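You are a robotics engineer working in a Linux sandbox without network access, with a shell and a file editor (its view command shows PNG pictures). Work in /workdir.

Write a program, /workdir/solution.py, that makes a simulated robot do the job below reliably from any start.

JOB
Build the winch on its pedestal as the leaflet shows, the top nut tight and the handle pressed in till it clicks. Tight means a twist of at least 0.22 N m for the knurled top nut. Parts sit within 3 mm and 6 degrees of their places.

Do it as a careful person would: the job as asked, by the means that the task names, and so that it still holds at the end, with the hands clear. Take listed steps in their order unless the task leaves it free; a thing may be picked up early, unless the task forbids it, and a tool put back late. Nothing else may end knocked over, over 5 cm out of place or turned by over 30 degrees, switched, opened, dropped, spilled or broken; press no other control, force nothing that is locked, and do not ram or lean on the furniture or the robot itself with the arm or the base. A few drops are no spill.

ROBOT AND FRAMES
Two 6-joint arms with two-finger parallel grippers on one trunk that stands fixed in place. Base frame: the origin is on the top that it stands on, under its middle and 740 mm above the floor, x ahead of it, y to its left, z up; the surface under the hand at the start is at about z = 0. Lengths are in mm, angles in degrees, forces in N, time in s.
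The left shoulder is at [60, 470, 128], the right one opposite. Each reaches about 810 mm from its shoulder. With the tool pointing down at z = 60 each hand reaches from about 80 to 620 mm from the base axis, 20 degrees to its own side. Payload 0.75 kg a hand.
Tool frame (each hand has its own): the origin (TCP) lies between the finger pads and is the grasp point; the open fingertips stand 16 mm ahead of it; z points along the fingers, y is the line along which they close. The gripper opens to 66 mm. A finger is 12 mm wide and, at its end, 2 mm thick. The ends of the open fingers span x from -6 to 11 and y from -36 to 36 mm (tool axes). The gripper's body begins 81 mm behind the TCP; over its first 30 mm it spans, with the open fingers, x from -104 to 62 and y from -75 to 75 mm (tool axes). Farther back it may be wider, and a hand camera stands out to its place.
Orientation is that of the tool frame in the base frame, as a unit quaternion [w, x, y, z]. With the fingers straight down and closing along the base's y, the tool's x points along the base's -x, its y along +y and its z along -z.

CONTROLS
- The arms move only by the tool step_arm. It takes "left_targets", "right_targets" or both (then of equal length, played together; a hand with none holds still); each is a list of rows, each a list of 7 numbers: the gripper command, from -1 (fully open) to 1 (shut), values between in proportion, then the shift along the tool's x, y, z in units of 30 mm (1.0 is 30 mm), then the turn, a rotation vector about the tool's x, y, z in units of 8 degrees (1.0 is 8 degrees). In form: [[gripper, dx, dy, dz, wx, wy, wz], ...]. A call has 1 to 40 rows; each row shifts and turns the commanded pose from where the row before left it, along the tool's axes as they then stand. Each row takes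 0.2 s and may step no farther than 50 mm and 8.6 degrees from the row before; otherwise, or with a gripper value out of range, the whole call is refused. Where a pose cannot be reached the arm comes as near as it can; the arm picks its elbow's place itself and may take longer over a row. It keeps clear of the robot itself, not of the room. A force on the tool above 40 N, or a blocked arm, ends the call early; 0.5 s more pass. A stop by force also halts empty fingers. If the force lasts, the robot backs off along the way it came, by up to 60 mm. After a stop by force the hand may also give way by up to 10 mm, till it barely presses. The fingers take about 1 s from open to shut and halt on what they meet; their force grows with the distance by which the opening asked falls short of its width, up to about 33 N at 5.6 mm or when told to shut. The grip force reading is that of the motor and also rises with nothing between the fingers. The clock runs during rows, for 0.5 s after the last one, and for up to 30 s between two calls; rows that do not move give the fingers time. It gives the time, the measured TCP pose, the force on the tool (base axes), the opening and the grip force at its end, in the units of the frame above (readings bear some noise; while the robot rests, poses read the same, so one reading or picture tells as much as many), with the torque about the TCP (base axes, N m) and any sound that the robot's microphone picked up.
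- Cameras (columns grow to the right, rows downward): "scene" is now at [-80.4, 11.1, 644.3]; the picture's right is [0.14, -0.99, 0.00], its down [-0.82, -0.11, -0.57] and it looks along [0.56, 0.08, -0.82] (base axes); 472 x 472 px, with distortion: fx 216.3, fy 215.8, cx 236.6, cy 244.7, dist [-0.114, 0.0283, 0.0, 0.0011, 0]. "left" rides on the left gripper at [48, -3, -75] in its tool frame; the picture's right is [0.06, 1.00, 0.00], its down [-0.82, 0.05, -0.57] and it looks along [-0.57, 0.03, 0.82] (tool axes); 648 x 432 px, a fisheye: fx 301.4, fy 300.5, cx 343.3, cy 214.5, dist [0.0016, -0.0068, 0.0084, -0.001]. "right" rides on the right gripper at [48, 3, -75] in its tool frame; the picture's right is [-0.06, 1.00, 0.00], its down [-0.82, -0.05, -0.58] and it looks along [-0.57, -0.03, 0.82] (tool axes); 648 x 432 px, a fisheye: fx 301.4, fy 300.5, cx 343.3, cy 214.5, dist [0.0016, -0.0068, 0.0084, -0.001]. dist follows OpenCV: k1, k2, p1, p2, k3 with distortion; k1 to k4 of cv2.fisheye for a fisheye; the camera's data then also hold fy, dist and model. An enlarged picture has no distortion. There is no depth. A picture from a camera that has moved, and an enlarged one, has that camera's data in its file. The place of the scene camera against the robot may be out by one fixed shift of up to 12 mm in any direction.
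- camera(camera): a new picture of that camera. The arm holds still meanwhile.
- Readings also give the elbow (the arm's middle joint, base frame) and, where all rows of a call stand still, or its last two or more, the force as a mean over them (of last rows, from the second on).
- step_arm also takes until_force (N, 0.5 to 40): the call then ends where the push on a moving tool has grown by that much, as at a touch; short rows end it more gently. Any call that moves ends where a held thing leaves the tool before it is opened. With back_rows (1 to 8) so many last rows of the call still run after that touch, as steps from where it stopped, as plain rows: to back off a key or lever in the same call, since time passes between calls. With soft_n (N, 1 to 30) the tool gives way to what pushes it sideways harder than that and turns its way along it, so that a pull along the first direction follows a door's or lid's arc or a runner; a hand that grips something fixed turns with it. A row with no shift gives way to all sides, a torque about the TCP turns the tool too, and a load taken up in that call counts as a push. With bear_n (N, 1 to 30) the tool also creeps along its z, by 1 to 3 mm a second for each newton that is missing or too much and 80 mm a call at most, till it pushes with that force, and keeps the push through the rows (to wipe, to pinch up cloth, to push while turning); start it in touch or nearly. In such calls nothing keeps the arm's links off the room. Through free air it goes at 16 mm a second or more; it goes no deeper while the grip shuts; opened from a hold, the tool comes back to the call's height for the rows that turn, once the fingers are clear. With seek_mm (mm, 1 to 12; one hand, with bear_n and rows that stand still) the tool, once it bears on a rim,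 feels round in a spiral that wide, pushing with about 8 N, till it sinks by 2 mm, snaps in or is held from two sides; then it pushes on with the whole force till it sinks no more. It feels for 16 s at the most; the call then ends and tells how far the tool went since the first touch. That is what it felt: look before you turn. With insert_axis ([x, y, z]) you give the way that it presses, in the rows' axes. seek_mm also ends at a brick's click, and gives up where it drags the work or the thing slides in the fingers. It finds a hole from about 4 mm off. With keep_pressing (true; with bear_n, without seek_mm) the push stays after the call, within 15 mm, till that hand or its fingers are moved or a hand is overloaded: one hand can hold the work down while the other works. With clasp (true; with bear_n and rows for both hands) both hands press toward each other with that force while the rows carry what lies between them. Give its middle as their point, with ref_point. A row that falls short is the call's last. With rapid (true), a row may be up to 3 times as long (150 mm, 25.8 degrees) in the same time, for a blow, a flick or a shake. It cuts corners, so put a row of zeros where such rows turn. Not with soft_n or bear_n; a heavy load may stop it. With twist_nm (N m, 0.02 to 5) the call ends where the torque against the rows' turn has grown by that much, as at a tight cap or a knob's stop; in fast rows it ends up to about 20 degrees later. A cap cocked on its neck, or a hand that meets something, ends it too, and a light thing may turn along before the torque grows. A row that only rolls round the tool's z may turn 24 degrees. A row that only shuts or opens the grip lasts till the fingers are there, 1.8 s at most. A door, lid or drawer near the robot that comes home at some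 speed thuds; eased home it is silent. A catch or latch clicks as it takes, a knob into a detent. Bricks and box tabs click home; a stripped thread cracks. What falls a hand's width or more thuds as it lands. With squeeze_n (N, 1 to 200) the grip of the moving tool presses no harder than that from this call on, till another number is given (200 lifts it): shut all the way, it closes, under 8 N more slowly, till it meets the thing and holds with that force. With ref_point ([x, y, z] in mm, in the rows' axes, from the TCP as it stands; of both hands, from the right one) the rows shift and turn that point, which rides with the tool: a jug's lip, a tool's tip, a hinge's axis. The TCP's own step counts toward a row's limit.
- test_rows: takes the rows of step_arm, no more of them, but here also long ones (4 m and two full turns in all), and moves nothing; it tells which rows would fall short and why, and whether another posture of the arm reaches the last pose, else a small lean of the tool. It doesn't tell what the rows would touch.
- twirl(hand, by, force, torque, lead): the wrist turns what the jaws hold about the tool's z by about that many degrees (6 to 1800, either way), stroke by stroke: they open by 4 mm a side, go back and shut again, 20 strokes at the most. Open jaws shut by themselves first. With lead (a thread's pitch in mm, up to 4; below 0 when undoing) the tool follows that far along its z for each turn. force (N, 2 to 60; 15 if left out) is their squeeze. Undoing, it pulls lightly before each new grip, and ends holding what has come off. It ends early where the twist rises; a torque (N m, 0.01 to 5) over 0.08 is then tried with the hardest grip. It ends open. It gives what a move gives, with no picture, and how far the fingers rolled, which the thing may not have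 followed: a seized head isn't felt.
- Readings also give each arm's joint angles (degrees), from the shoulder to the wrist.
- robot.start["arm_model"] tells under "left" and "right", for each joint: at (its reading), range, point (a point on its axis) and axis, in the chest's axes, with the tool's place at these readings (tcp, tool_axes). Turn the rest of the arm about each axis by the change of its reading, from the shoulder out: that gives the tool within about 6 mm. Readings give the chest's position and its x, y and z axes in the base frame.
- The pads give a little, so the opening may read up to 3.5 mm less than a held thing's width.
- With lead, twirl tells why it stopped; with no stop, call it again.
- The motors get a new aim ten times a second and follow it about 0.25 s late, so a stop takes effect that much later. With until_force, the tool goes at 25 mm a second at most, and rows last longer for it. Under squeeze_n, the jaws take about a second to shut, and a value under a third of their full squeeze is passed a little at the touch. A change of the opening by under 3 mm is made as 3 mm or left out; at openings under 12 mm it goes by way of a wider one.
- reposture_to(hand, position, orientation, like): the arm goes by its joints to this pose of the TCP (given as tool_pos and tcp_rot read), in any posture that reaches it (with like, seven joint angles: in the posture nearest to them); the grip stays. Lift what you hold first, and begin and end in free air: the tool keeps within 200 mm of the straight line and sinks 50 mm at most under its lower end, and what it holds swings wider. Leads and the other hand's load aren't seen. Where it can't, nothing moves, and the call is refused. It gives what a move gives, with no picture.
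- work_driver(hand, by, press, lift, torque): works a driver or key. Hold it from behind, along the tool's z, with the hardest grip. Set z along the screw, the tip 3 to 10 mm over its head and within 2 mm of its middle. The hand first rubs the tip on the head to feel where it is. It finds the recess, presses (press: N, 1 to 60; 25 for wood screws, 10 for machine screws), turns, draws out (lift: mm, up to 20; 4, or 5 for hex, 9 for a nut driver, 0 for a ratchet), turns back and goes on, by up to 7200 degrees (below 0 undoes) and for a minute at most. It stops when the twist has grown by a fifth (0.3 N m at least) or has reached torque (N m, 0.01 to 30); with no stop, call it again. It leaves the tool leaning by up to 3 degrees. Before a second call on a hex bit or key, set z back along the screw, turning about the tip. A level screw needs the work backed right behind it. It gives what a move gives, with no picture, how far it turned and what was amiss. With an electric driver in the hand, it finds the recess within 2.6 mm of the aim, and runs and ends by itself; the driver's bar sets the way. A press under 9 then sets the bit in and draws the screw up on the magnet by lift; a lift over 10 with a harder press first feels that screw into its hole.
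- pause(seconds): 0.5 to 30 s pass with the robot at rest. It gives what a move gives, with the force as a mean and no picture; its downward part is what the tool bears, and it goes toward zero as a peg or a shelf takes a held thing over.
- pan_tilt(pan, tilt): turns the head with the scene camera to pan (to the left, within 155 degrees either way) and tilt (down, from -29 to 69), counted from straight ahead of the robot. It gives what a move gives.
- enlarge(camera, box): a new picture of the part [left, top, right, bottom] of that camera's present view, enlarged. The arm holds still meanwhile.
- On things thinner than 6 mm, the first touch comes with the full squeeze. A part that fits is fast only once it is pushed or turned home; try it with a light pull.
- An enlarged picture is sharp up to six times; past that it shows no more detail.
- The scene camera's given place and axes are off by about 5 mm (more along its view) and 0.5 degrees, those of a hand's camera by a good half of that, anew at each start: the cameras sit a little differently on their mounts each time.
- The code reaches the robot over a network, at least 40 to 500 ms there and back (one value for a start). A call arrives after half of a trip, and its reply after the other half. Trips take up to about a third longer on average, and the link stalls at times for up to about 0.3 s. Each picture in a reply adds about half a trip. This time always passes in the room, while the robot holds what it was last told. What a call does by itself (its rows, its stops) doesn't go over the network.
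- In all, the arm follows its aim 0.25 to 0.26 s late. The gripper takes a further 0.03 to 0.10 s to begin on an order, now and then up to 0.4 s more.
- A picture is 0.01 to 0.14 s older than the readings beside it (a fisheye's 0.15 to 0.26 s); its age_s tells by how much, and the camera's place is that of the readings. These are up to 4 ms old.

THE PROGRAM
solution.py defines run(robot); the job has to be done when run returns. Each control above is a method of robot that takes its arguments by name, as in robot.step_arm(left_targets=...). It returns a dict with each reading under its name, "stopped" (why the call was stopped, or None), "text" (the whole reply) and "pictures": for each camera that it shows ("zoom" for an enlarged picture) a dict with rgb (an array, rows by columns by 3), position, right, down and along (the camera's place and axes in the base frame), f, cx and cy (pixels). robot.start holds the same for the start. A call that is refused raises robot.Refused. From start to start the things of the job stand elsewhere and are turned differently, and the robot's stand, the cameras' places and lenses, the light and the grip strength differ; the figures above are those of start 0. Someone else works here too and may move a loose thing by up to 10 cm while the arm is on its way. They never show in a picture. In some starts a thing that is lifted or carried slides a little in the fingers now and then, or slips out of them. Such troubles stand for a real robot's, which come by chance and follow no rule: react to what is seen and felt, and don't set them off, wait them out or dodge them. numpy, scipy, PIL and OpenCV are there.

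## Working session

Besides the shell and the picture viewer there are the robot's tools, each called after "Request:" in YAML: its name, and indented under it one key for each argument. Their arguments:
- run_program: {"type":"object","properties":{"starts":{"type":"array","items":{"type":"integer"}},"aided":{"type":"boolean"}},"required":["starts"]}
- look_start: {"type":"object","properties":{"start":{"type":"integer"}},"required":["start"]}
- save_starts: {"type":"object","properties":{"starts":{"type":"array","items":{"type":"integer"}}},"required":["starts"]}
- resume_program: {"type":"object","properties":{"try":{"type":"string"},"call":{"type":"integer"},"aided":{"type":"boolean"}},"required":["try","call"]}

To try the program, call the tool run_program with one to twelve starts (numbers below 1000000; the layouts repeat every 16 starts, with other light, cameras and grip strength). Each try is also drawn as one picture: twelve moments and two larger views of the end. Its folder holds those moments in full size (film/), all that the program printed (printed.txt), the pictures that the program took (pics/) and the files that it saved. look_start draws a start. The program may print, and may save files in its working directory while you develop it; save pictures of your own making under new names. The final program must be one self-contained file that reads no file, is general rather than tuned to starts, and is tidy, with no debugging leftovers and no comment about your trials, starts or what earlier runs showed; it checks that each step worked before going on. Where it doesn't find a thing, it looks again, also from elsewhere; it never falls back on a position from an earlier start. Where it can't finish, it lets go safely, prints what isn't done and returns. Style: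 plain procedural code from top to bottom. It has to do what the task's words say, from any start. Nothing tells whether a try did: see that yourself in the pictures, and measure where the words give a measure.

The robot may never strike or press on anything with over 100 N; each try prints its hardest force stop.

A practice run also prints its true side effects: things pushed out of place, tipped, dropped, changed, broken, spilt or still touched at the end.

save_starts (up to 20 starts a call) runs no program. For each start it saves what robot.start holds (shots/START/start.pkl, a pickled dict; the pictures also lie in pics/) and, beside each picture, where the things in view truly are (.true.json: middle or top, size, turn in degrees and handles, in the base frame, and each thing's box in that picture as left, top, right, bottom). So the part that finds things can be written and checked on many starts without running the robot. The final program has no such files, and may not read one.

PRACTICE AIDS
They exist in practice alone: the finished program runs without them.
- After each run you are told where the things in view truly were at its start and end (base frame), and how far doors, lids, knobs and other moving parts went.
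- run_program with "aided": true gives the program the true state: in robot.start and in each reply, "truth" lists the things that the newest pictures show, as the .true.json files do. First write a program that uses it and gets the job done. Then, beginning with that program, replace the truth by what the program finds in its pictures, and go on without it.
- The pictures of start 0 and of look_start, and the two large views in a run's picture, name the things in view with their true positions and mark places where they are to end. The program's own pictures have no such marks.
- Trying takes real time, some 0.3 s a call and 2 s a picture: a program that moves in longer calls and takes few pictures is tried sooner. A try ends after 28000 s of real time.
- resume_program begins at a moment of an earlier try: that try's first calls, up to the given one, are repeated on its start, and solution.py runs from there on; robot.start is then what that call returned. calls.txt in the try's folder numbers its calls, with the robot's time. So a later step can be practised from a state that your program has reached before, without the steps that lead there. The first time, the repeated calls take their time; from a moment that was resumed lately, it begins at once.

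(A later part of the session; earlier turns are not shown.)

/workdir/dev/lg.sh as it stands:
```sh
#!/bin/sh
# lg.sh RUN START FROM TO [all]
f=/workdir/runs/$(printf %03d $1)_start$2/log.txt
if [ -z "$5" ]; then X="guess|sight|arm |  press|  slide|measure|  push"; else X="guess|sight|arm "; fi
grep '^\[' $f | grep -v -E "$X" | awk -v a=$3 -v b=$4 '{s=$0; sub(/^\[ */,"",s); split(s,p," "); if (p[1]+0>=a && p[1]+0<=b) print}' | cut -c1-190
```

Request:
run_program:
  starts: [0,1,4,5]
  aided: true

```text
start 0: the program did not end by itself; ended at 197 s after 127 calls; force stops 0; side effects: none; picture: runs/039_start0/film.png
truly, at the start (base frame, mm): gear pin middle [648.0, -153.0, 15.0], turned 21.0 degrees; gear middle [524.0, 147.0, 6.0], turned 44.0 degrees; gear pin middle [369.0, -113.0, 15.0], turned 104.0 degrees; gear middle [314.0, -210.0, 6.0], turned 86.0 degrees; pawl middle [565.0, -144.0, 7.0], turned -152.0 degrees; pawl middle [433.0, -264.0, 7.0], turned 112.0 degrees; pawl middle [327.0, -155.0, 7.0], turned 128.0 degrees; pawl middle [283.0, -126.0, 7.0], turned -9.0 degrees; drum washer middle [495.0, -204.0, 15.0], turned -90.0 degrees; roller cage middle [386.0, -222.0, 12.0], turned -104.0 degrees; roller cage middle [632.0, -267.0, 12.0], turned -73.0 degrees; spacer middle [305.0, -289.0, 5.0], turned -46.0 degrees; drum middle [402.0, 284.0, 50.0], turned -89.0 degrees; deep jaw middle [340.0, 459.0, 17.0], turned 14.0 degrees; stripper ring middle [502.0, 48.0, 5.0], turned -38.0 degrees; flat jaw middle [272.0, 290.0, 8.0], turned 169.0 degrees
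truly, at the end (base frame, mm): gear middle [524.0, 147.0, 6.0], turned 44.0 degrees; gear pin middle [369.0, -113.0, 15.0], turned 104.0 degrees; gear middle [314.0, -210.0, 6.0], turned 86.0 degrees; pawl middle [327.0, -155.0, 7.0], turned 128.0 degrees; pawl middle [283.0, -126.0, 7.0], turned -9.0 degrees; drum washer middle [495.0, -204.0, 15.0], turned -90.0 degrees; roller cage middle [386.0, -222.0, 12.0], turned -104.0 degrees; roller cage middle [632.0, -267.0, 12.0], turned -73.0 degrees; spacer middle [305.0, -289.0, 5.0], turned -46.0 degrees; drum middle [402.0, 284.0, 50.0], turned -89.0 degrees; deep jaw middle [340.0, 459.0, 17.0], turned 14.0 degrees; stripper ring middle [502.0, 48.0, 5.0], turned -38.0 degrees; flat jaw middle [272.0, 290.0, 8.0], turned 169.0 degrees; feeder arm middle [294.0, -26.0, 5.0], turned 92.0 degrees; spindle middle [495.0, -45.0, 65.0], turned -90.0 degrees; knurled top nut middle [217.0, 397.0, 6.0], turned -96.0 degrees

start 1: the program ran to its end; ended at 4001 s after 2164 calls; force stops 1, the hardest at 41 N; side effects: none; picture: runs/039_start1/film.png
truly, at the start (base frame, mm): gear pin middle [287.0, -99.0, 15.0], turned -4.0 degrees; gear middle [435.0, -32.0, 6.0], turned -163.0 degrees; gear pin middle [470.0, 75.0, 15.0], turned 6.0 degrees; gear middle [123.0, -144.0, 6.0], turned -110.0 degrees; pawl middle [481.0, 21.0, 7.0], turned -35.0 degrees; pawl middle [314.0, 170.0, 7.0], turned -18.0 degrees; pawl middle [362.0, -252.0, 7.0], turned 115.0 degrees; pawl middle [507.0, -26.0, 7.0], turned 158.0 degrees; drum washer middle [445.0, -254.0, 15.0], turned -90.0 degrees; roller cage middle [216.0, -61.0, 12.0], turned -11.0 degrees; roller cage middle [542.0, -284.0, 12.0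], turned 161.0 degrees; spacer middle [357.0, -87.0, 5.0], turned 86.0 degrees; drum middle [350.0, 270.0, 50.0], turned -14.0 degrees; deep jaw middle [378.0, 467.0, 17.0], turned -54.0 degrees; stripper ring middle [130.0, 343.0, 5.0], turned 147.0 degrees; flat jaw middle [164.0, 25.0, 8.0], turned 94.0 degrees
truly, at the end (base frame, mm): gear pin middle [330.0, 85.0, 40.0], turned -55.0 degrees; gear middle [330.0, 16.0, 43.0], turned -157.0 degrees; gear pin middle [330.0, 16.0, 40.0], turned 56.0 degrees; gear middle [330.0, 85.0, 43.0], turned -32.0 degrees; pawl middle [481.0, 21.0, 7.0], turned -35.0 degrees; pawl middle [314.0, 170.0, 7.0], turned -18.0 degrees; pawl middle [131.0, -99.0, 7.0], turned 133.0 degrees; pawl middle [507.0, -26.0, 7.0], turned 158.0 degrees; drum washer middle [445.0, -254.0, 15.0], turned -90.0 degrees; roller cage middle [216.0, -61.0, 12.0], turned -11.0 degrees; roller cage middle [542.0, -284.0, 12.0], turned 161.0 degrees; spacer middle [357.0, -87.0, 5.0], turned 86.0 degrees; drum middle [350.0, 270.0, 50.0], turned -14.0 degrees; deep jaw middle [378.0, 467.0, 17.0], turned -54.0 degrees; stripper ring middle [130.0, 343.0, 5.0], turned 147.0 degrees; flat jaw middle [164.0, 25.0, 8.0], turned 94.0 degrees
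Not done: the pawl does not go in. Still to fit: pawl, pawl, washer, cage, spacer, cage, drum, pawl, pawl, deep jaw, ring, flat jaw, feeder, nut, spindle, handle.
done 4 real 1515 s troubles ['472 the gear is not where it was', '546 the fingers did not shut well on the gear', '816 the pawl slipped out', '1254 the pawl does not go in', '1717 the pawl does not go in', '2136 the pawl does not go in', '2617 the pawl does not go in', '3113 the pawl does not go in', '3529 the pawl does not go in', '3970 the pawl does not go in']

start 4: the program did not end by itself; ended at 210 s after 138 calls; force stops 0; side effects: none; picture: runs/039_start4/film.png
truly, at the start (base frame, mm): gear pin middle [565.0, 206.0, 15.0], turned -99.0 degrees; gear middle [344.0, -91.0, 6.0], turned 3.0 degrees; gear pin middle [528.0, 10.0, 15.0], turned 95.0 degrees; gear middle [595.0, -87.0, 6.0], turned 132.0 degrees; pawl middle [386.0, -23.0, 7.0], turned -94.0 degrees; pawl middle [415.0, -28.0, 7.0], turned -38.0 degrees; pawl middle [324.0, 60.0, 7.0], turned -25.0 degrees; pawl middle [262.0, 182.0, 7.0], turned -45.0 degrees; drum washer middle [495.0, -104.0, 15.0], turned -90.0 degrees; roller cage middle [224.0, -116.0, 12.0], turned 78.0 degrees; roller cage middle [210.0, 189.0, 12.0], turned -78.0 degrees; spacer middle [512.0, 123.0, 5.0], turned -87.0 degrees; drum middle [405.0, 370.0, 50.0], turned -177.0 degrees; deep jaw middle [408.0, 603.0, 17.0], turned -154.0 degrees; stripper ring middle [497.0, 239.0, 5.0], turned -128.0 degrees; flat jaw middle [208.0, 532.0, 8.0], turned -7.0 degrees
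truly, at the end (base frame, mm): gear pin middle [565.0, 206.0, 15.0], turned -99.0 degrees; gear middle [344.0, -91.0, 6.0], turned 3.0 degrees; gear pin middle [528.0, 10.0, 15.0], turned 95.0 degrees; gear middle [595.0, -87.0, 6.0], turned 132.0 degrees; pawl middle [386.0, -23.0, 7.0], turned -94.0 degrees; pawl middle [415.0, -28.0, 7.0], turned -38.0 degrees; pawl middle [324.0, 60.0, 7.0], turned -25.0 degrees; pawl middle [262.0, 182.0, 7.0], turned -45.0 degrees; drum washer middle [495.0, -104.0, 15.0], turned -90.0 degrees; roller cage middle [224.0, -116.0, 12.0], turned 78.0 degrees; roller cage middle [210.0, 189.0, 12.0], turned -78.0 degrees; spacer middle [512.0, 123.0, 5.0], turned -87.0 degrees; drum middle [405.0, 370.0, 50.0], turned -177.0 degrees; deep jaw middle [408.0, 603.0, 17.0], turned -154.0 degrees; stripper ring middle [497.0, 239.0, 5.0], turned -128.0 degrees; flat jaw middle [208.0, 532.0, 8.0], turned -7.0 degrees

start 5: the program ran to its end; ended at 649 s after 331 calls; force stops 0; side effects: none; picture: runs/039_start5/film.png
truly, at the start (base frame, mm): gear pin middle [669.0, -297.0, 15.0], turned 116.0 degrees; gear middle [409.0, -248.0, 6.0], turned -153.0 degrees; gear middle [525.0, -53.0, 6.0], turned 93.0 degrees; pawl middle [442.0, -137.0, 7.0], turned -68.0 degrees; pawl middle [479.0, -66.0, 7.0], turned -30.0 degrees; pawl middle [289.0, -141.0, 7.0], turned 142.0 degrees; pawl middle [262.0, -347.0, 7.0], turned -31.0 degrees; drum washer middle [495.0, -304.0, 15.0], turned -90.0 degrees; roller cage middle [154.0, -73.0, 12.0], turned 33.0 degrees; roller cage middle [261.0, -246.0, 12.0], turned -55.0 degrees; spacer middle [574.0, -278.0, 5.0], turned 154.0 degrees; drum middle [363.0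, 189.0, 50.0], turned -174.0 degrees; deep jaw middle [129.0, 153.0, 17.0], turned -141.0 degrees; stripper ring middle [332.0, 460.0, 5.0], turned 173.0 degrees; flat jaw middle [182.0, 288.0, 8.0], turned 70.0 degrees; feeder arm middle [387.0, -381.0, 5.0], turned -85.0 degrees
truly, at the end (base frame, mm): gear pin middle [380.0, -35.0, 40.0], turned 166.0 degrees; gear middle [380.0, 35.0, 43.0], turned 45.0 degrees; gear pin middle [380.0, 35.0, 40.0], turned -61.0 degrees; gear middle [553.0, -126.0, 6.0], turned 93.0 degrees; pawl middle [442.0, -137.0, 7.0], turned -68.0 degrees; pawl middle [479.0, -66.0, 7.0], turned -30.0 degrees; pawl middle [289.0, -141.0, 7.0], turned 142.0 degrees; pawl middle [262.0, -347.0, 7.0], turned -31.0 degrees; drum washer middle [495.0, -304.0, 15.0], turned -90.0 degrees; roller cage middle [154.0, -73.0, 12.0], turned 33.0 degrees; roller cage middle [261.0, -246.0, 12.0], turned -55.0 degrees; spacer middle [574.0, -278.0, 5.0], turned 154.0 degrees; drum middle [363.0, 189.0, 50.0], turned -174.0 degrees; deep jaw middle [129.0, 153.0, 17.0], turned -141.0 degrees; stripper ring middle [332.0, 460.0, 5.0], turned 173.0 degrees; flat jaw middle [182.0, 288.0, 8.0], turned 70.0 degrees
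Not done: no way to bring the gear in. Still to fit: gear, pawl, pawl, washer, cage, spacer, cage, drum, pawl, pawl, deep jaw, ring, flat jaw, feeder, nut, spindle, handle.
done 3 real 332 s troubles ['430 the gear is not where it was', '545 the gear slipped out', '642 no way to bring the gear in', '648 no way to bring the gear in', '648 no way to bring the gear in', '648 no way to bring the gear in', '648 no way to bring the gear in', '648 no way to bring the gear in', '648 no way to bring the gear in', '648 no way to bring the gear in']
```

```bash
cd /workdir; ls runs/039_start0; tail -20 runs/039_start0/printed.txt; tail -3 runs/039_start0/calls.txt; tail -5 runs/039_start0/log.txt | cut -c1-200;  tail -20 runs/039_start4/printed.txt; tail -3 runs/039_start4/calls.txt; tail -5 runs/039_start4/log.txt | cut -c1-200; free -m; dmesg 2>/dev/null | tail -5
```

```text
calls.txt
film
film.png
fit
log.txt
pics
printed.txt
solution.py
125 196.0 s enlarge
126 196.3 s enlarge
127 196.6 s enlarge
[ 195  128 p78] measure handle [-1.09 -2.06 -3.26 23.35  3.72 -4.93] 0.3 349
[ 195  128 p78] guess handle [ 760.82 -114.17  -19.05] 23.89 0.48 0.3
[ 195  128 p78] measure handle [  1.48   0.41   0.83 -10.29  -3.01   0.66] 0.31 384
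[ 195  128 p78] guess handle [757.6   18.97   6.04] 8.94 0.46 0.31
[ 195  128 p78] find handle [693.12 427.87  24.9 ] 94.72 0.9
136 209.2 s enlarge
137 209.5 s enlarge
138 209.8 s enlarge
[ 208  169 p84] guess feeder [207.44 188.82  -0.18] 0.0 0.6 0.49
[ 208  169 p84] measure feeder [  -1.17    0.23   -0.1    -0.      0.   -172.76] 0.54 213
[ 208  169 p84] guess feeder [210.67 195.38  -0.1 ] 0.0 0.6 0.54
[ 208  169 p84] measure feeder [ -0.74   0.62  -0.29  -0.    -0.   137.74] 0.57 214
[ 208  169 p84] guess feeder [203.49 187.53  -0.29] 0.0 0.6 0.57
               total        used        free      shared  buff/cache   available
Mem:            3984         378        3143          13         689        3606
Swap:              0           0           0
```

```bash
cd /workdir && for s in 0 1 4 5; do stat -c '%n %w %y' runs/039_start$s/log.txt; done; nproc; dev/lg.sh 39 1 190 1300
```

```text
runs/039_start0/log.txt 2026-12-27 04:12:26.804813670 +0000 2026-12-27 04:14:34.960486909 +0000
runs/039_start1/log.txt 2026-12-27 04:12:26.812692269 +0000 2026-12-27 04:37:41.433687941 +0000
runs/039_start4/log.txt 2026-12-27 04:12:26.358708327 +0000 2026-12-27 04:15:15.692488398 +0000
runs/039_start5/log.txt 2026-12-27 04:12:26.200990996 +0000 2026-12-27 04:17:57.844494325 +0000
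2
[ 286  171 p87] find drum [358.18 262.71  45.88] 0.0 0.75
[ 286  174 p87] find handle [430.69 162.87  62.71] 79.03 0.68
[ 286  183 p87] find flat jaw [169.88  19.33   7.12] 0.0 0.88
[ 286  183 p87] find deep jaw [387.34 459.29  16.97] 0.0 0.87
[ 286  183 p87] find spindle [ 451.08 -102.31   64.91] 0.0 0.72
[ 286  189 p87] find spacer [363.24 -92.97   5.14] 0.0 0.91
[ 286  189 p87] find cage [222.06 -66.82  11.97] 0.0 0.9
[ 286  189 p87] find gear [441.52 -38.98   6.2 ] 0.0 0.9
[ 286  189 p87] find nut [140.65 210.42   5.93] 0.0 0.88
[ 286  189 p87] find cage [ 547.38 -291.52   11.71] 0.0 0.87
[ 286  189 p87] find gear [ 129.43 -150.25    6.13] 0.0 0.87
[ 286  189 p87] find feeder [ 218.71 -272.16    4.76] 0.0 0.8
[ 286  189 p87] find ring [139.13 336.85   4.67] 0.0 0.76
[ 286  189 p87] find washer [ 450.26 -260.93   14.83] 0.0 0.72
[ 286  192 p87] find pawl [322.58 162.41   7.04] 0.0 0.94
[ 286  192 p87] find pawl [513.97 -34.43   7.16] 0.0 0.93
[ 286  192 p87] find pawl [488.63  10.95   7.05] 0.0 0.92
[ 286  192 p87] find pawl [ 367.66 -258.92    7.05] 0.0 0.91
[ 286  192 p87] find pin [ 292.67 -105.42   15.09] 0.0 0.88
[ 286  192 p87] find pin [477.78  68.29  15.1 ] 0.0 0.88
[ 286  192 p87] strange 7 ['leaflet', 'rack', 'stand']
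[ 286  192 p87] STATE step00 t=286.20
[ 286  192 p87] PLAN pin [ 292.67 -105.42    0.09] left lean -40 score 31.6 {'seat_spin': 90.0, 'release': 1.0} 
[ 348  204 p89] at grip 4 [-0.49 -0.67 -0.4  -0.1   0.41 -0.28]
[ 349  204 p89] gripped pin 6.6 32.7 [ 0.4   0.16  0.11  0.03  0.1  -0.22]
[ 376  214 p91] over 8 [-0.09  0.06 -0.13 -0.16 -0.2  -0.19]
[ 380  215 p91] in at attempt 0
[ 386  217 p92] inspect pin True [-0.22  1.28  0.65 -0.   -0.    0.  ]
[ 386  217 p92] STATE step01 t=386.20
[ 386  218 p92] PLAN pin [477.78  68.29   0.1 ] right lean -40 score 31.0 {'seat_spin': 285.0, 'release': 1.0} 
[ 416  225 p94] at grip 3 [ 0.55  0.27  0.24 -0.01 -0.51 -0.65]
[ 417  225 p94] gripped pin 6.4 32.6 [ 0.18  0.12  0.   -0.01 -0.51 -0.65]
[ 437  234 p96] over 4 [ 0.31  0.09 -0.33 -0.37 -0.14 -0.48]
[ 448  237 p96] in at attempt 0
[ 455  240 p97] inspect pin True [-0.11 -0.16  1.95  0.   -0.   -0.  ]
[ 455  240 p97] STATE step02 t=455.50
[ 455  240 p97] PLAN gear [ 129.43 -150.25    0.13] left lean 30 score 26.9 {'seat_spin': 270.0, 'release': 1.0} 
[ 472  245 p99] TROUBLE the gear is not where it was
[ 472  245 p99] STATE trouble472 t=472.40
[ 494  258 p111] find gear [119.9  -69.31   6.09] 0.0 0.87
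[ 494  258 p111] PLAN gear [119.9  -69.31   0.09] left lean 30 score 26.9 {'seat_spin': 270.0, 'release': 1.0} 
[ 541  269 p113] at grip 12 [ 1.36 -1.84  3.82  0.1   0.01 -0.22]
[ 542  270 p113] TEXT stops so far: 1, the hardest at 41 N
[ 542  270 p113] gripped gear 37.6 0.0 [ 3.53 -3.53  4.04 -0.38 -0.41  0.21]
[ 544  270 p113] TEXT stops so far: 1, the hardest at 41 N
[ 546  270 p113] TEXT stops so far: 1, the hardest at 41 N
[ 546  270 p113] TROUBLE the fingers did not shut well on the gear
[ 546  270 p113] STATE trouble546 t=546.30
[ 552  272 p113] TEXT stops so far: 1, the hardest at 41 N
[ 552  272 p113] PLAN gear [119.27 -66.6    0.25] left lean -40 score 25.0 {'seat_spin': 90.0, 'release': 1.0} 
[ 561  274 p113] TEXT stops so far: 1, the hardest at 41 N
[ 563  274 p113] TEXT stops so far: 1, the hardest at 41 N
[ 565  275 p114] TEXT stops so far: 1, the hardest at 41 N
[ 571  277 p114] TEXT stops so far: 1, the hardest at 41 N
[ 573  278 p115] TEXT stops so far: 1, the hardest at 41 N
[ 575  278 p115] TEXT stops so far: 1, the hardest at 41 N
[ 577  278 p115] TEXT stops so far: 1, the hardest at 41 N
[ 579  279 p115] TEXT stops so far: 1, the hardest at 41 N
[ 580  279 p115] TEXT stops so far: 1, the hardest at 41 N
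[ 582  280 p115] TEXT stops so far: 1, the hardest at 41 N
[ 584  280 p115] TEXT stops so far: 1, the hardest at 41 N
[ 586  280 p115] TEXT stops so far: 1, the hardest at 41 N
[ 588  281 p115] TEXT stops so far: 1, the hardest at 41 N
[ 589  281 p115] TEXT stops so far: 1, the hardest at 41 N
[ 591  281 p115] TEXT stops so far: 1, the hardest at 41 N
[ 591  281 p115] at grip 8 [ 0.44  0.66  0.72  0.45 -0.86  0.17]
[ 592  282 p115] TEXT stops so far: 1, the hardest at 41 N
[ 592  282 p115] gripped gear 29.9 33.2 [-3.99  0.26  0.81  0.45 -0.71 -0.41]
[ 595  282 p115] TEXT stops so far: 1, the hardest at 41 N
[ 601  285 p115] TEXT stops so far: 1, the hardest at 41 N
[ 605  288 p117] TEXT stops so far: 1, the hardest at 41 N
[ 607  288 p117] TEXT stops so far: 1, the hardest at 41 N
[ 608  289 p117] TEXT stops so far: 1, the hardest at 41 N
[ 608  289 p117] over 2 [ 0.15  0.26 -1.17  0.64 -0.31  0.2 ]
[ 610  289 p117] TEXT stops so far: 1, the hardest at 41 N
[ 612  290 p117] TEXT stops so far: 1, the hardest at 41 N
[ 614  290 p117] TEXT stops so far: 1, the hardest at 41 N
[ 615  291 p117] TEXT stops so far: 1, the hardest at 41 N
[ 617  291 p117] TEXT stops so far: 1, the hardest at 41 N
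[ 619  292 p117] TEXT stops so far: 1, the hardest at 41 N
[ 621  293 p117] TEXT stops so far: 1, the hardest at 41 N
[ 625  295 p119] TEXT stops so far: 1, the hardest at 41 N
[ 627  296 p119] TEXT stops so far: 1, the hardest at 41 N
[ 628  297 p119] TEXT stops so far: 1, the hardest at 41 N
[ 630  297 p119] TEXT stops so far: 1, the hardest at 41 N
[ 632  298 p119] TEXT stops so far: 1, the hardest at 41 N
[ 632  298 p119] over 4 [ 0.35 -0.1   0.31 -0.1   0.29 -0.42]
[ 634  298 p119] TEXT stops so far: 1, the hardest at 41 N
[ 635  299 p119] TEXT stops so far: 1, the hardest at 41 N
[ 637  299 p119] TEXT stops so far: 1, the hardest at 41 N
[ 639  300 p119] TEXT stops so far: 1, the hardest at 41 N
[ 639  300 p119] in at attempt 1
[ 641  301 p119] TEXT stops so far: 1, the hardest at 41 N
[ 643  301 p119] TEXT stops so far: 1, the hardest at 41 N
[ 645  302 p119] TEXT stops so far: 1, the hardest at 41 N
[ 646  303 p119] TEXT stops so far: 1, the hardest at 41 N
[ 648  303 p119] TEXT stops so far: 1, the hardest at 41 N
[ 651  304 p119] TEXT stops so far: 1, the hardest at 41 N
[ 653  305 p119] TEXT stops so far: 1, the hardest at 41 N
[ 653  305 p120] inspect gear True [-1.16  1.39  0.57 -0.   -0.   -9.17]
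[ 653  305 p120] STATE step03 t=653.90
[ 653  306 p120] PLAN gear [441.52 -38.98   0.2 ] right lean 0 score 51.7 {} [ 140. -100.]
[ 659  307 p120] TEXT stops so far: 1, the hardest at 41 N
[ 667  309 p120] TEXT stops so far: 1, the hardest at 41 N
[ 670  310 p121] TEXT stops so far: 1, the hardest at 41 N
[ 676  312 p121] TEXT stops so far: 1, the hardest at 41 N
[ 679  313 p122] TEXT stops so far: 1, the hardest at 41 N
[ 680  313 p122] TEXT stops so far: 1, the hardest at 41 N
[ 682  314 p122] TEXT stops so far: 1, the hardest at 41 N
[ 684  314 p122] TEXT stops so far: 1, the hardest at 41 N
[ 686  315 p122] TEXT stops so far: 1, the hardest at 41 N
[ 688  315 p122] TEXT stops so far: 1, the hardest at 41 N
[ 689  315 p122] TEXT stops so far: 1, the hardest at 41 N
[ 691  316 p122] TEXT stops so far: 1, the hardest at 41 N
[ 693  316 p122] TEXT stops so far: 1, the hardest at 41 N
[ 693  316 p122] at grip 5 [ 0.55  0.64 -0.79  0.37 -0.26  0.02]
[ 694  316 p122] TEXT stops so far: 1, the hardest at 41 N
[ 694  316 p122] gripped gear 30.6 32.7 [-0.41  0.04 -0.79  0.2  -0.07  0.01]
[ 697  317 p122] TEXT stops so far: 1, the hardest at 41 N
[ 706  320 p122] TEXT stops so far: 1, the hardest at 41 N
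[ 708  321 p122] TEXT stops so far: 1, the hardest at 41 N
[ 711  323 p123] TEXT stops so far: 1, the hardest at 41 N
[ 713  323 p123] TEXT stops so far: 1, the hardest at 41 N
[ 715  324 p123] TEXT stops so far: 1, the hardest at 41 N
[ 716  324 p123] TEXT stops so far: 1, the hardest at 41 N
[ 718  325 p123] TEXT stops so far: 1, the hardest at 41 N
[ 720  326 p123] TEXT stops so far: 1, the hardest at 41 N
[ 721  326 p123] TEXT stops so far: 1, the hardest at 41 N
[ 723  327 p123] TEXT stops so far: 1, the hardest at 41 N
[ 725  327 p123] TEXT stops so far: 1, the hardest at 41 N
[ 725  327 p123] PLAN gear [140.08 -99.46   0.  ] right lean 35 score 28.6 {'seat_spin': 90.0, 'release': 1.0} 
[ 731  328 p123] TEXT stops so far: 1, the hardest at 41 N
[ 732  329 p123] TEXT stops so far: 1, the hardest at 41 N
[ 735  330 p124] TEXT stops so far: 1, the hardest at 41 N
[ 737  331 p124] TEXT stops so far: 1, the hardest at 41 N
[ 740  332 p125] TEXT stops so far: 1, the hardest at 41 N
[ 741  332 p125] TEXT stops so far: 1, the hardest at 41 N
[ 743  333 p125] TEXT stops so far: 1, the hardest at 41 N
[ 745  333 p125] TEXT stops so far: 1, the hardest at 41 N
[ 746  333 p125] TEXT stops so far: 1, the hardest at 41 N
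[ 746  333 p125] at grip 3 [-0.01  0.24 -0.03  0.2   0.12 -0.17]
[ 748  334 p125] TEXT stops so far: 1, the hardest at 41 N
[ 748  334 p125] gripped gear 29.9 33.5 [-0.36 -0.39  0.6  -0.13  0.07 -0.26]
[ 750  335 p125] TEXT stops so far: 1, the hardest at 41 N
[ 759  338 p125] TEXT stops so far: 1, the hardest at 41 N
[ 762  339 p125] TEXT stops so far: 1, the hardest at 41 N
[ 766  342 p127] TEXT stops so far: 1, the hardest at 41 N
[ 767  343 p127] TEXT stops so far: 1, the hardest at 41 N
[ 767  343 p127] over 1 [ 0.16 -0.18 -0.4  -0.53 -0.17 -0.03]
[ 769  344 p127] TEXT stops so far: 1, the hardest at 41 N
[ 771  344 p127] TEXT stops so far: 1, the hardest at 41 N
[ 773  345 p127] TEXT stops so far: 1, the hardest at 41 N
[ 774  346 p127] TEXT stops so far: 1, the hardest at 41 N
[ 774  346 p127] in at attempt 0
[ 776  346 p127] TEXT stops so far: 1, the hardest at 41 N
[ 778  347 p127] TEXT stops so far: 1, the hardest at 41 N
[ 780  348 p127] TEXT stops so far: 1, the hardest at 41 N
[ 782  348 p127] TEXT stops so far: 1, the hardest at 41 N
[ 782  349 p128] inspect gear True [ 0.8   0.14 -0.58  0.    0.    0.18]
[ 782  349 p128] STATE step04 t=782.20
[ 782  350 p128] PLAN pawl [ 367.66 -258.92    0.05] right lean 0 score 57.7 {} [ 140. -100.]
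[ 788  353 p128] TEXT stops so far: 1, the hardest at 41 N
[ 790  353 p128] TEXT stops so far: 1, the hardest at 41 N
[ 792  355 p129] TEXT stops so far: 1, the hardest at 41 N
[ 795  355 p129] TEXT stops so far: 1, the hardest at 41 N
[ 798  356 p130] TEXT stops so far: 1, the hardest at 41 N
[ 800  357 p130] TEXT stops so far: 1, the hardest at 41 N
[ 802  357 p130] TEXT stops so far: 1, the hardest at 41 N
[ 803  358 p130] TEXT stops so far: 1, the hardest at 41 N
[ 805  358 p130] TEXT stops so far: 1, the hardest at 41 N
[ 807  358 p130] TEXT stops so far: 1, the hardest at 41 N
[ 809  359 p130] TEXT stops so far: 1, the hardest at 41 N
[ 809  359 p130] at grip 3 [ 0.44 -0.31 -0.47 -0.51  0.1   0.16]
[ 810  359 p130] TEXT stops so far: 1, the hardest at 41 N
[ 810  359 p130] gripped pawl 15.8 33.0 [ 0.07  0.13 -0.48 -0.6  -0.04  0.03]
[ 812  360 p130] TEXT stops so far: 1, the hardest at 41 N
[ 816  361 p130] TEXT stops so far: 1, the hardest at 41 N
[ 816  361 p130] TROUBLE the pawl slipped out
[ 816  361 p130] STATE trouble816 t=816.30
[ 821  362 p130] TEXT stops so far: 1, the hardest at 41 N
[ 825  363 p130] TEXT stops so far: 1, the hardest at 41 N
[ 827  363 p130] TEXT stops so far: 1, the hardest at 41 N
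[ 832  367 p134] TEXT stops so far: 1, the hardest at 41 N
[ 837  370 p138] TEXT stops so far: 1, the hardest at 41 N
[ 837  375 p142] find pawl [ 137.24 -101.4     7.01] 0.0 0.92
[ 837  375 p142] PLAN pawl [ 137.24 -101.4     0.01] left lean 30 score 24.6 {'seat_spin': 0.0, 'release': 1.0} 
[ 845  376 p142] TEXT stops so far: 1, the hardest at 41 N
[ 851  377 p142] TEXT stops so far: 1, the hardest at 41 N
[ 852  378 p142] TEXT stops so far: 1, the hardest at 41 N
[ 855  379 p143] TEXT stops so far: 1, the hardest at 41 N
[ 857  379 p143] TEXT stops so far: 1, the hardest at 41 N
[ 859  381 p144] TEXT stops so far: 1, the hardest at 41 N
[ 861  381 p144] TEXT stops so far: 1, the hardest at 41 N
[ 863  381 p144] TEXT stops so far: 1, the hardest at 41 N
[ 865  382 p144] TEXT stops so far: 1, the hardest at 41 N
[ 866  382 p144] TEXT stops so far: 1, the hardest at 41 N
[ 868  383 p144] TEXT stops so far: 1, the hardest at 41 N
[ 870  383 p144] TEXT stops so far: 1, the hardest at 41 N
[ 872  383 p144] TEXT stops so far: 1, the hardest at 41 N
[ 872  383 p144] at grip 4 [0.51 0.64 0.34 0.07 0.04 0.09]
[ 873  384 p144] TEXT stops so far: 1, the hardest at 41 N
[ 873  384 p144] gripped pawl 15.8 32.3 [ 0.03  0.47  0.64 -0.1   0.24  0.24]
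[ 875  384 p144] TEXT stops so far: 1, the hardest at 41 N
[ 882  387 p144] TEXT stops so far: 1, the hardest at 41 N
[ 885  389 p146] TEXT stops so far: 1, the hardest at 41 N
[ 887  390 p146] TEXT stops so far: 1, the hardest at 41 N
[ 889  390 p146] TEXT stops so far: 1, the hardest at 41 N
[ 891  391 p146] TEXT stops so far: 1, the hardest at 41 N
[ 892  391 p146] TEXT stops so far: 1, the hardest at 41 N
[ 892  391 p146] over 4 [-0.36 -0.1   0.53  0.18 -0.03 -0.13]
[ 894  392 p146] TEXT stops so far: 1, the hardest at 41 N
[ 896  392 p146] TEXT stops so far: 1, the hardest at 41 N
[ 898  393 p146] TEXT stops so far: 1, the hardest at 41 N
[ 899  394 p146] TEXT stops so far: 1, the hardest at 41 N
[ 901  394 p146] TEXT stops so far: 1, the hardest at 41 N
[ 903  395 p146] TEXT stops so far: 1, the hardest at 41 N
[ 905  395 p146] TEXT stops so far: 1, the hardest at 41 N
[ 908  398 p148] TEXT stops so far: 1, the hardest at 41 N
[ 910  398 p148] TEXT stops so far: 1, the hardest at 41 N
[ 911  399 p148] TEXT stops so far: 1, the hardest at 41 N
[ 913  399 p148] TEXT stops so far: 1, the hardest at 41 N
[ 915  400 p148] TEXT stops so far: 1, the hardest at 41 N
[ 917  400 p148] TEXT stops so far: 1, the hardest at 41 N
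[ 918  401 p148] TEXT stops so far: 1, the hardest at 41 N
[ 920  401 p148] TEXT stops so far: 1, the hardest at 41 N
[ 922  402 p148] TEXT stops so far: 1, the hardest at 41 N
[ 923  402 p148] TEXT stops so far: 1, the hardest at 41 N
[ 925  403 p148] TEXT stops so far: 1, the hardest at 41 N
[ 927  403 p148] TEXT stops so far: 1, the hardest at 41 N
[ 929  404 p148] TEXT stops so far: 1, the hardest at 41 N
[ 929  404 p148] over 12 [ 0.11 -0.42  0.15  0.3  -0.22 -0.  ]
[ 930  404 p148] TEXT stops so far: 1, the hardest at 41 N
[ 932  405 p148] TEXT stops so far: 1, the hardest at 41 N
[ 934  405 p148] TEXT stops so far: 1, the hardest at 41 N
[ 935  406 p148] TEXT stops so far: 1, the hardest at 41 N
[ 937  406 p148] TEXT stops so far: 1, the hardest at 41 N
[ 939  407 p148] TEXT stops so far: 1, the hardest at 41 N
[ 941  408 p148] TEXT stops so far: 1, the hardest at 41 N
[ 945  410 p150] TEXT stops so far: 1, the hardest at 41 N
[ 946  411 p150] TEXT stops so far: 1, the hardest at 41 N
[ 948  411 p150] TEXT stops so far: 1, the hardest at 41 N
[ 948  411 p150] over 2 [-0.27 -0.13  0.87  0.62 -0.26 -0.36]
[ 950  412 p150] TEXT stops so far: 1, the hardest at 41 N
[ 952  412 p150] TEXT stops so far: 1, the hardest at 41 N
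[ 953  413 p150] TEXT stops so far: 1, the hardest at 41 N
[ 955  414 p150] TEXT stops so far: 1, the hardest at 41 N
[ 957  414 p150] TEXT stops so far: 1, the hardest at 41 N
[ 959  415 p150] TEXT stops so far: 1, the hardest at 41 N
[ 961  416 p150] TEXT stops so far: 1, the hardest at 41 N
[ 962  416 p150] TEXT stops so far: 1, the hardest at 41 N
[ 964  417 p150] TEXT stops so far: 1, the hardest at 41 N
[ 966  417 p150] TEXT stops so far: 1, the hardest at 41 N
[ 967  418 p150] TEXT stops so far: 1, the hardest at 41 N
[ 969  418 p150] TEXT stops so far: 1, the hardest at 41 N
[ 971  419 p150] TEXT stops so far: 1, the hardest at 41 N
[ 973  419 p150] TEXT stops so far: 1, the hardest at 41 N
[ 974  420 p150] TEXT stops so far: 1, the hardest at 41 N
[ 976  420 p150] TEXT stops so far: 1, the hardest at 41 N
[ 976  420 p150] over 9 [ 0.2   0.47  1.11  0.05 -0.21  0.04]
[ 978  421 p150] TEXT stops so far: 1, the hardest at 41 N
[ 979  421 p150] TEXT stops so far: 1, the hardest at 41 N
[ 981  422 p150] TEXT stops so far: 1, the hardest at 41 N
[ 983  422 p150] TEXT stops so far: 1, the hardest at 41 N
[ 985  423 p150] TEXT stops so far: 1, the hardest at 41 N
[ 986  423 p150] TEXT stops so far: 1, the hardest at 41 N
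[ 988  424 p150] TEXT stops so far: 1, the hardest at 41 N
[ 990  425 p150] TEXT stops so far: 1, the hardest at 41 N
[ 990  425 p150] over 1 [ 0.09 -0.23 -0.44 -0.    0.16  0.02]
[ 992  425 p150] TEXT stops so far: 1, the hardest at 41 N
[ 994  426 p150] TEXT stops so far: 1, the hardest at 41 N
[ 995  426 p150] TEXT stops so far: 1, the hardest at 41 N
[ 997  427 p150] TEXT stops so far: 1, the hardest at 41 N
[ 999  427 p150] TEXT stops so far: 1, the hardest at 41 N
[1000  428 p150] TEXT stops so far: 1, the hardest at 41 N
[1002  428 p150] TEXT stops so far: 1, the hardest at 41 N
[1004  429 p150] TEXT stops so far: 1, the hardest at 41 N
[1006  430 p150] TEXT stops so far: 1, the hardest at 41 N
[1006  430 p150] over 2 [ 0.08 -0.32 -0.05 -0.04  0.06  0.21]
[1007  430 p150] TEXT stops so far: 1, the hardest at 41 N
[1009  431 p150] TEXT stops so far: 1, the hardest at 41 N
[1011  431 p150] TEXT stops so far: 1, the hardest at 41 N
[1013  432 p150] TEXT stops so far: 1, the hardest at 41 N
[1014  432 p150] TEXT stops so far: 1, the hardest at 41 N
[1016  433 p150] TEXT stops so far: 1, the hardest at 41 N
[1018  434 p150] TEXT stops so far: 1, the hardest at 41 N
[1020  434 p150] TEXT stops so far: 1, the hardest at 41 N
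[1021  435 p150] TEXT stops so far: 1, the hardest at 41 N
[1023  435 p150] TEXT stops so far: 1, the hardest at 41 N
[1025  436 p150] TEXT stops so far: 1, the hardest at 41 N
[1027  436 p150] TEXT stops so far: 1, the hardest at 41 N
[1028  437 p150] TEXT stops so far: 1, the hardest at 41 N
[1028  437 p150] over 6 [-0.    0.46  0.17 -0.25  0.04 -0.12]
[1030  437 p150] TEXT stops so far: 1, the hardest at 41 N
[1032  438 p150] TEXT stops so far: 1, the hardest at 41 N
[1034  438 p150] TEXT stops so far: 1, the hardest at 41 N
[1035  439 p150] TEXT stops so far: 1, the hardest at 41 N
[1037  439 p150] TEXT stops so far: 1, the hardest at 41 N
[1039  440 p150] TEXT stops so far: 1, the hardest at 41 N
[1041  440 p150] TEXT stops so far: 1, the hardest at 41 N
[1043  441 p150] TEXT stops so far: 1, the hardest at 41 N
[1044  441 p150] TEXT stops so far: 1, the hardest at 41 N
[1046  442 p150] TEXT stops so far: 1, the hardest at 41 N
[1048  443 p150] TEXT stops so far: 1, the hardest at 41 N
[1048  443 p150] over 4 [ 0.4   0.09 -0.24  0.03  0.18  0.12]
[1050  443 p150] TEXT stops so far: 1, the hardest at 41 N
[1051  444 p150] TEXT stops so far: 1, the hardest at 41 N
[1053  444 p150] TEXT stops so far: 1, the hardest at 41 N
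[1055  445 p150] TEXT stops so far: 1, the hardest at 41 N
[1057  445 p150] TEXT stops so far: 1, the hardest at 41 N
[1058  446 p150] TEXT stops so far: 1, the hardest at 41 N
[1060  446 p150] TEXT stops so far: 1, the hardest at 41 N
[1064  449 p152] TEXT stops so far: 1, the hardest at 41 N
[1066  450 p152] TEXT stops so far: 1, the hardest at 41 N
[1067  450 p152] TEXT stops so far: 1, the hardest at 41 N
[1069  451 p152] TEXT stops so far: 1, the hardest at 41 N
[1071  451 p152] TEXT stops so far: 1, the hardest at 41 N
[1073  452 p152] TEXT stops so far: 1, the hardest at 41 N
[1074  452 p152] TEXT stops so far: 1, the hardest at 41 N
[1074  452 p152] over 6 [ 0.15 -0.31  1.21  0.32 -0.6  -0.09]
[1076  453 p152] TEXT stops so far: 1, the hardest at 41 N
[1078  453 p152] TEXT stops so far: 1, the hardest at 41 N
[1079  454 p152] TEXT stops so far: 1, the hardest at 41 N
[1081  454 p152] TEXT stops so far: 1, the hardest at 41 N
[1083  455 p152] TEXT stops so far: 1, the hardest at 41 N
[1085  456 p152] TEXT stops so far: 1, the hardest at 41 N
[1087  456 p152] TEXT stops so far: 1, the hardest at 41 N
[1089  457 p152] TEXT stops so far: 1, the hardest at 41 N
[1091  457 p152] TEXT stops so far: 1, the hardest at 41 N
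[1092  458 p152] TEXT stops so far: 1, the hardest at 41 N
[1094  458 p152] TEXT stops so far: 1, the hardest at 41 N
[1096  459 p152] TEXT stops so far: 1, the hardest at 41 N
[1098  459 p152] TEXT stops so far: 1, the hardest at 41 N
[1098  459 p152] over 6 [-0.18  0.19 -0.59 -0.21 -0.03  0.36]
[1099  460 p152] TEXT stops so far: 1, the hardest at 41 N
[1101  461 p152] TEXT stops so far: 1, the hardest at 41 N
[1103  461 p152] TEXT stops so far: 1, the hardest at 41 N
[1105  462 p152] TEXT stops so far: 1, the hardest at 41 N
[1106  462 p152] TEXT stops so far: 1, the hardest at 41 N
[1108  463 p152] TEXT stops so far: 1, the hardest at 41 N
[1110  463 p152] TEXT stops so far: 1, the hardest at 41 N
[1111  464 p152] TEXT stops so far: 1, the hardest at 41 N
[1113  464 p152] TEXT stops so far: 1, the hardest at 41 N
[1115  465 p152] TEXT stops so far: 1, the hardest at 41 N
[1116  466 p152] TEXT stops so far: 1, the hardest at 41 N
[1118  466 p152] TEXT stops so far: 1, the hardest at 41 N
[1120  467 p152] TEXT stops so far: 1, the hardest at 41 N
[1120  467 p152] over 6 [ 0.14 -0.18 -0.23 -0.43  0.49 -0.03]
[1122  467 p152] TEXT stops so far: 1, the hardest at 41 N
[1123  468 p152] TEXT stops so far: 1, the hardest at 41 N
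[1125  468 p152] TEXT stops so far: 1, the hardest at 41 N
[1127  469 p152] TEXT stops so far: 1, the hardest at 41 N
[1129  469 p152] TEXT stops so far: 1, the hardest at 41 N
[1130  470 p152] TEXT stops so far: 1, the hardest at 41 N
[1132  471 p152] TEXT stops so far: 1, the hardest at 41 N
[1134  471 p152] TEXT stops so far: 1, the hardest at 41 N
[1136  472 p152] TEXT stops so far: 1, the hardest at 41 N
[1137  472 p152] TEXT stops so far: 1, the hardest at 41 N
[1137  472 p152] over 3 [-0.31  0.05  1.01 -0.43 -0.04  0.03]
[1139  473 p152] TEXT stops so far: 1, the hardest at 41 N
[1141  473 p152] TEXT stops so far: 1, the hardest at 41 N
[1143  474 p152] TEXT stops so far: 1, the hardest at 41 N
[1144  474 p152] TEXT stops so far: 1, the hardest at 41 N
[1146  475 p152] TEXT stops so far: 1, the hardest at 41 N
[1148  476 p152] TEXT stops so far: 1, the hardest at 41 N
[1150  476 p152] TEXT stops so far: 1, the hardest at 41 N
[1152  477 p152] TEXT stops so far: 1, the hardest at 41 N
[1153  477 p152] TEXT stops so far: 1, the hardest at 41 N
[1155  478 p152] TEXT stops so far: 1, the hardest at 41 N
[1155  478 p152] over 3 [-0.36  0.23  1.12  0.43 -0.16  0.07]
[1157  478 p152] TEXT stops so far: 1, the hardest at 41 N
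[1159  479 p152] TEXT stops so far: 1, the hardest at 41 N
[1160  480 p152] TEXT stops so far: 1, the hardest at 41 N
[1162  480 p152] TEXT stops so far: 1, the hardest at 41 N
[1164  481 p152] TEXT stops so far: 1, the hardest at 41 N
[1166  481 p152] TEXT stops so far: 1, the hardest at 41 N
[1167  482 p152] TEXT stops so far: 1, the hardest at 41 N
[1169  483 p152] TEXT stops so far: 1, the hardest at 41 N
[1171  483 p152] TEXT stops so far: 1, the hardest at 41 N
[1172  484 p152] TEXT stops so far: 1, the hardest at 41 N
[1174  484 p152] TEXT stops so far: 1, the hardest at 41 N
[1176  485 p152] TEXT stops so far: 1, the hardest at 41 N
[1178  485 p152] TEXT stops so far: 1, the hardest at 41 N
[1178  485 p152] over 6 [-0.43  0.17 -0.52  0.38  0.31 -0.24]
[1180  486 p152] TEXT stops so far: 1, the hardest at 41 N
[1181  487 p152] TEXT stops so far: 1, the hardest at 41 N
[1183  487 p152] TEXT stops so far: 1, the hardest at 41 N
[1185  488 p152] TEXT stops so far: 1, the hardest at 41 N
[1187  488 p152] TEXT stops so far: 1, the hardest at 41 N
[1188  489 p152] TEXT stops so far: 1, the hardest at 41 N
[1190  489 p152] TEXT stops so far: 1, the hardest at 41 N
[1192  490 p152] TEXT stops so far: 1, the hardest at 41 N
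[1194  490 p152] TEXT stops so far: 1, the hardest at 41 N
[1194  490 p152] over 2 [ 0.31 -0.06  0.55  0.25 -0.12 -0.02]
[1195  491 p152] TEXT stops so far: 1, the hardest at 41 N
[1197  492 p152] TEXT stops so far: 1, the hardest at 41 N
[1199  492 p152] TEXT stops so far: 1, the hardest at 41 N
[1201  493 p152] TEXT stops so far: 1, the hardest at 41 N
[1202  493 p152] TEXT stops so far: 1, the hardest at 41 N
[1204  494 p152] TEXT stops so far: 1, the hardest at 41 N
[1206  494 p152] TEXT stops so far: 1, the hardest at 41 N
[1208  495 p152] TEXT stops so far: 1, the hardest at 41 N
[1209  495 p152] TEXT stops so far: 1, the hardest at 41 N
[1209  495 p152] over 2 [-0.28 -0.11  0.05 -0.07 -0.55 -0.03]
[1211  496 p152] TEXT stops so far: 1, the hardest at 41 N
[1213  497 p152] TEXT stops so far: 1, the hardest at 41 N
[1215  497 p152] TEXT stops so far: 1, the hardest at 41 N
[1216  498 p152] TEXT stops so far: 1, the hardest at 41 N
[1218  498 p152] TEXT stops so far: 1, the hardest at 41 N
[1220  499 p152] TEXT stops so far: 1, the hardest at 41 N
[1222  499 p152] TEXT stops so far: 1, the hardest at 41 N
[1223  500 p152] TEXT stops so far: 1, the hardest at 41 N
[1225  501 p152] TEXT stops so far: 1, the hardest at 41 N
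[1227  501 p152] TEXT stops so far: 1, the hardest at 41 N
[1227  501 p152] over 3 [ 0.02 -0.33  0.88  0.36  0.18 -0.09]
[1228  502 p152] TEXT stops so far: 1, the hardest at 41 N
[1230  502 p152] TEXT stops so far: 1, the hardest at 41 N
[1232  503 p152] TEXT stops so far: 1, the hardest at 41 N
[1234  504 p152] TEXT stops so far: 1, the hardest at 41 N
[1235  504 p152] TEXT stops so far: 1, the hardest at 41 N
[1237  505 p152] TEXT stops so far: 1, the hardest at 41 N
[1239  506 p152] TEXT stops so far: 1, the hardest at 41 N
[1241  506 p152] TEXT stops so far: 1, the hardest at 41 N
[1241  506 p152] over 1 [ 0.22  0.28 -1.03  0.29 -0.06  0.23]
[1243  507 p152] TEXT stops so far: 1, the hardest at 41 N
[1244  507 p152] TEXT stops so far: 1, the hardest at 41 N
[1246  508 p152] TEXT stops so far: 1, the hardest at 41 N
[1248  509 p152] TEXT stops so far: 1, the hardest at 41 N
[1250  509 p152] TEXT stops so far: 1, the hardest at 41 N
[1252  510 p152] TEXT stops so far: 1, the hardest at 41 N
[1254  510 p152] TEXT stops so far: 1, the hardest at 41 N
[1254  510 p152] TROUBLE the pawl does not go in
[1254  510 p152] STATE trouble1254 t=1254.00
[1261  513 p152] TEXT stops so far: 1, the hardest at 41 N
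[1264  515 p153] TEXT stops so far: 1, the hardest at 41 N
[1265  515 p153] TEXT stops so far: 1, the hardest at 41 N
[1267  516 p153] TEXT stops so far: 1, the hardest at 41 N
[1269  516 p153] TEXT stops so far: 1, the hardest at 41 N
[1271  517 p153] TEXT stops so far: 1, the hardest at 41 N
[1273  517 p153] TEXT stops so far: 1, the hardest at 41 N
[1274  518 p153] TEXT stops so far: 1, the hardest at 41 N
[1276  519 p153] TEXT stops so far: 1, the hardest at 41 N
[1278  519 p153] TEXT stops so far: 1, the hardest at 41 N
[1281  520 p153] TEXT stops so far: 1, the hardest at 41 N
[1286  521 p153] TEXT stops so far: 1, the hardest at 41 N
[1286  521 p153] PLAN pawl [ 136.18 -102.28    0.87] left lean 30 score 19.5 {'seat_spin': 0.0, 'release': 1.0} 
[1292  523 p153] TEXT stops so far: 1, the hardest at 41 N
[1294  523 p153] TEXT stops so far: 1, the hardest at 41 N
[1296  524 p154] TEXT stops so far: 1, the hardest at 41 N
[1298  525 p154] TEXT stops so far: 1, the hardest at 41 N
```

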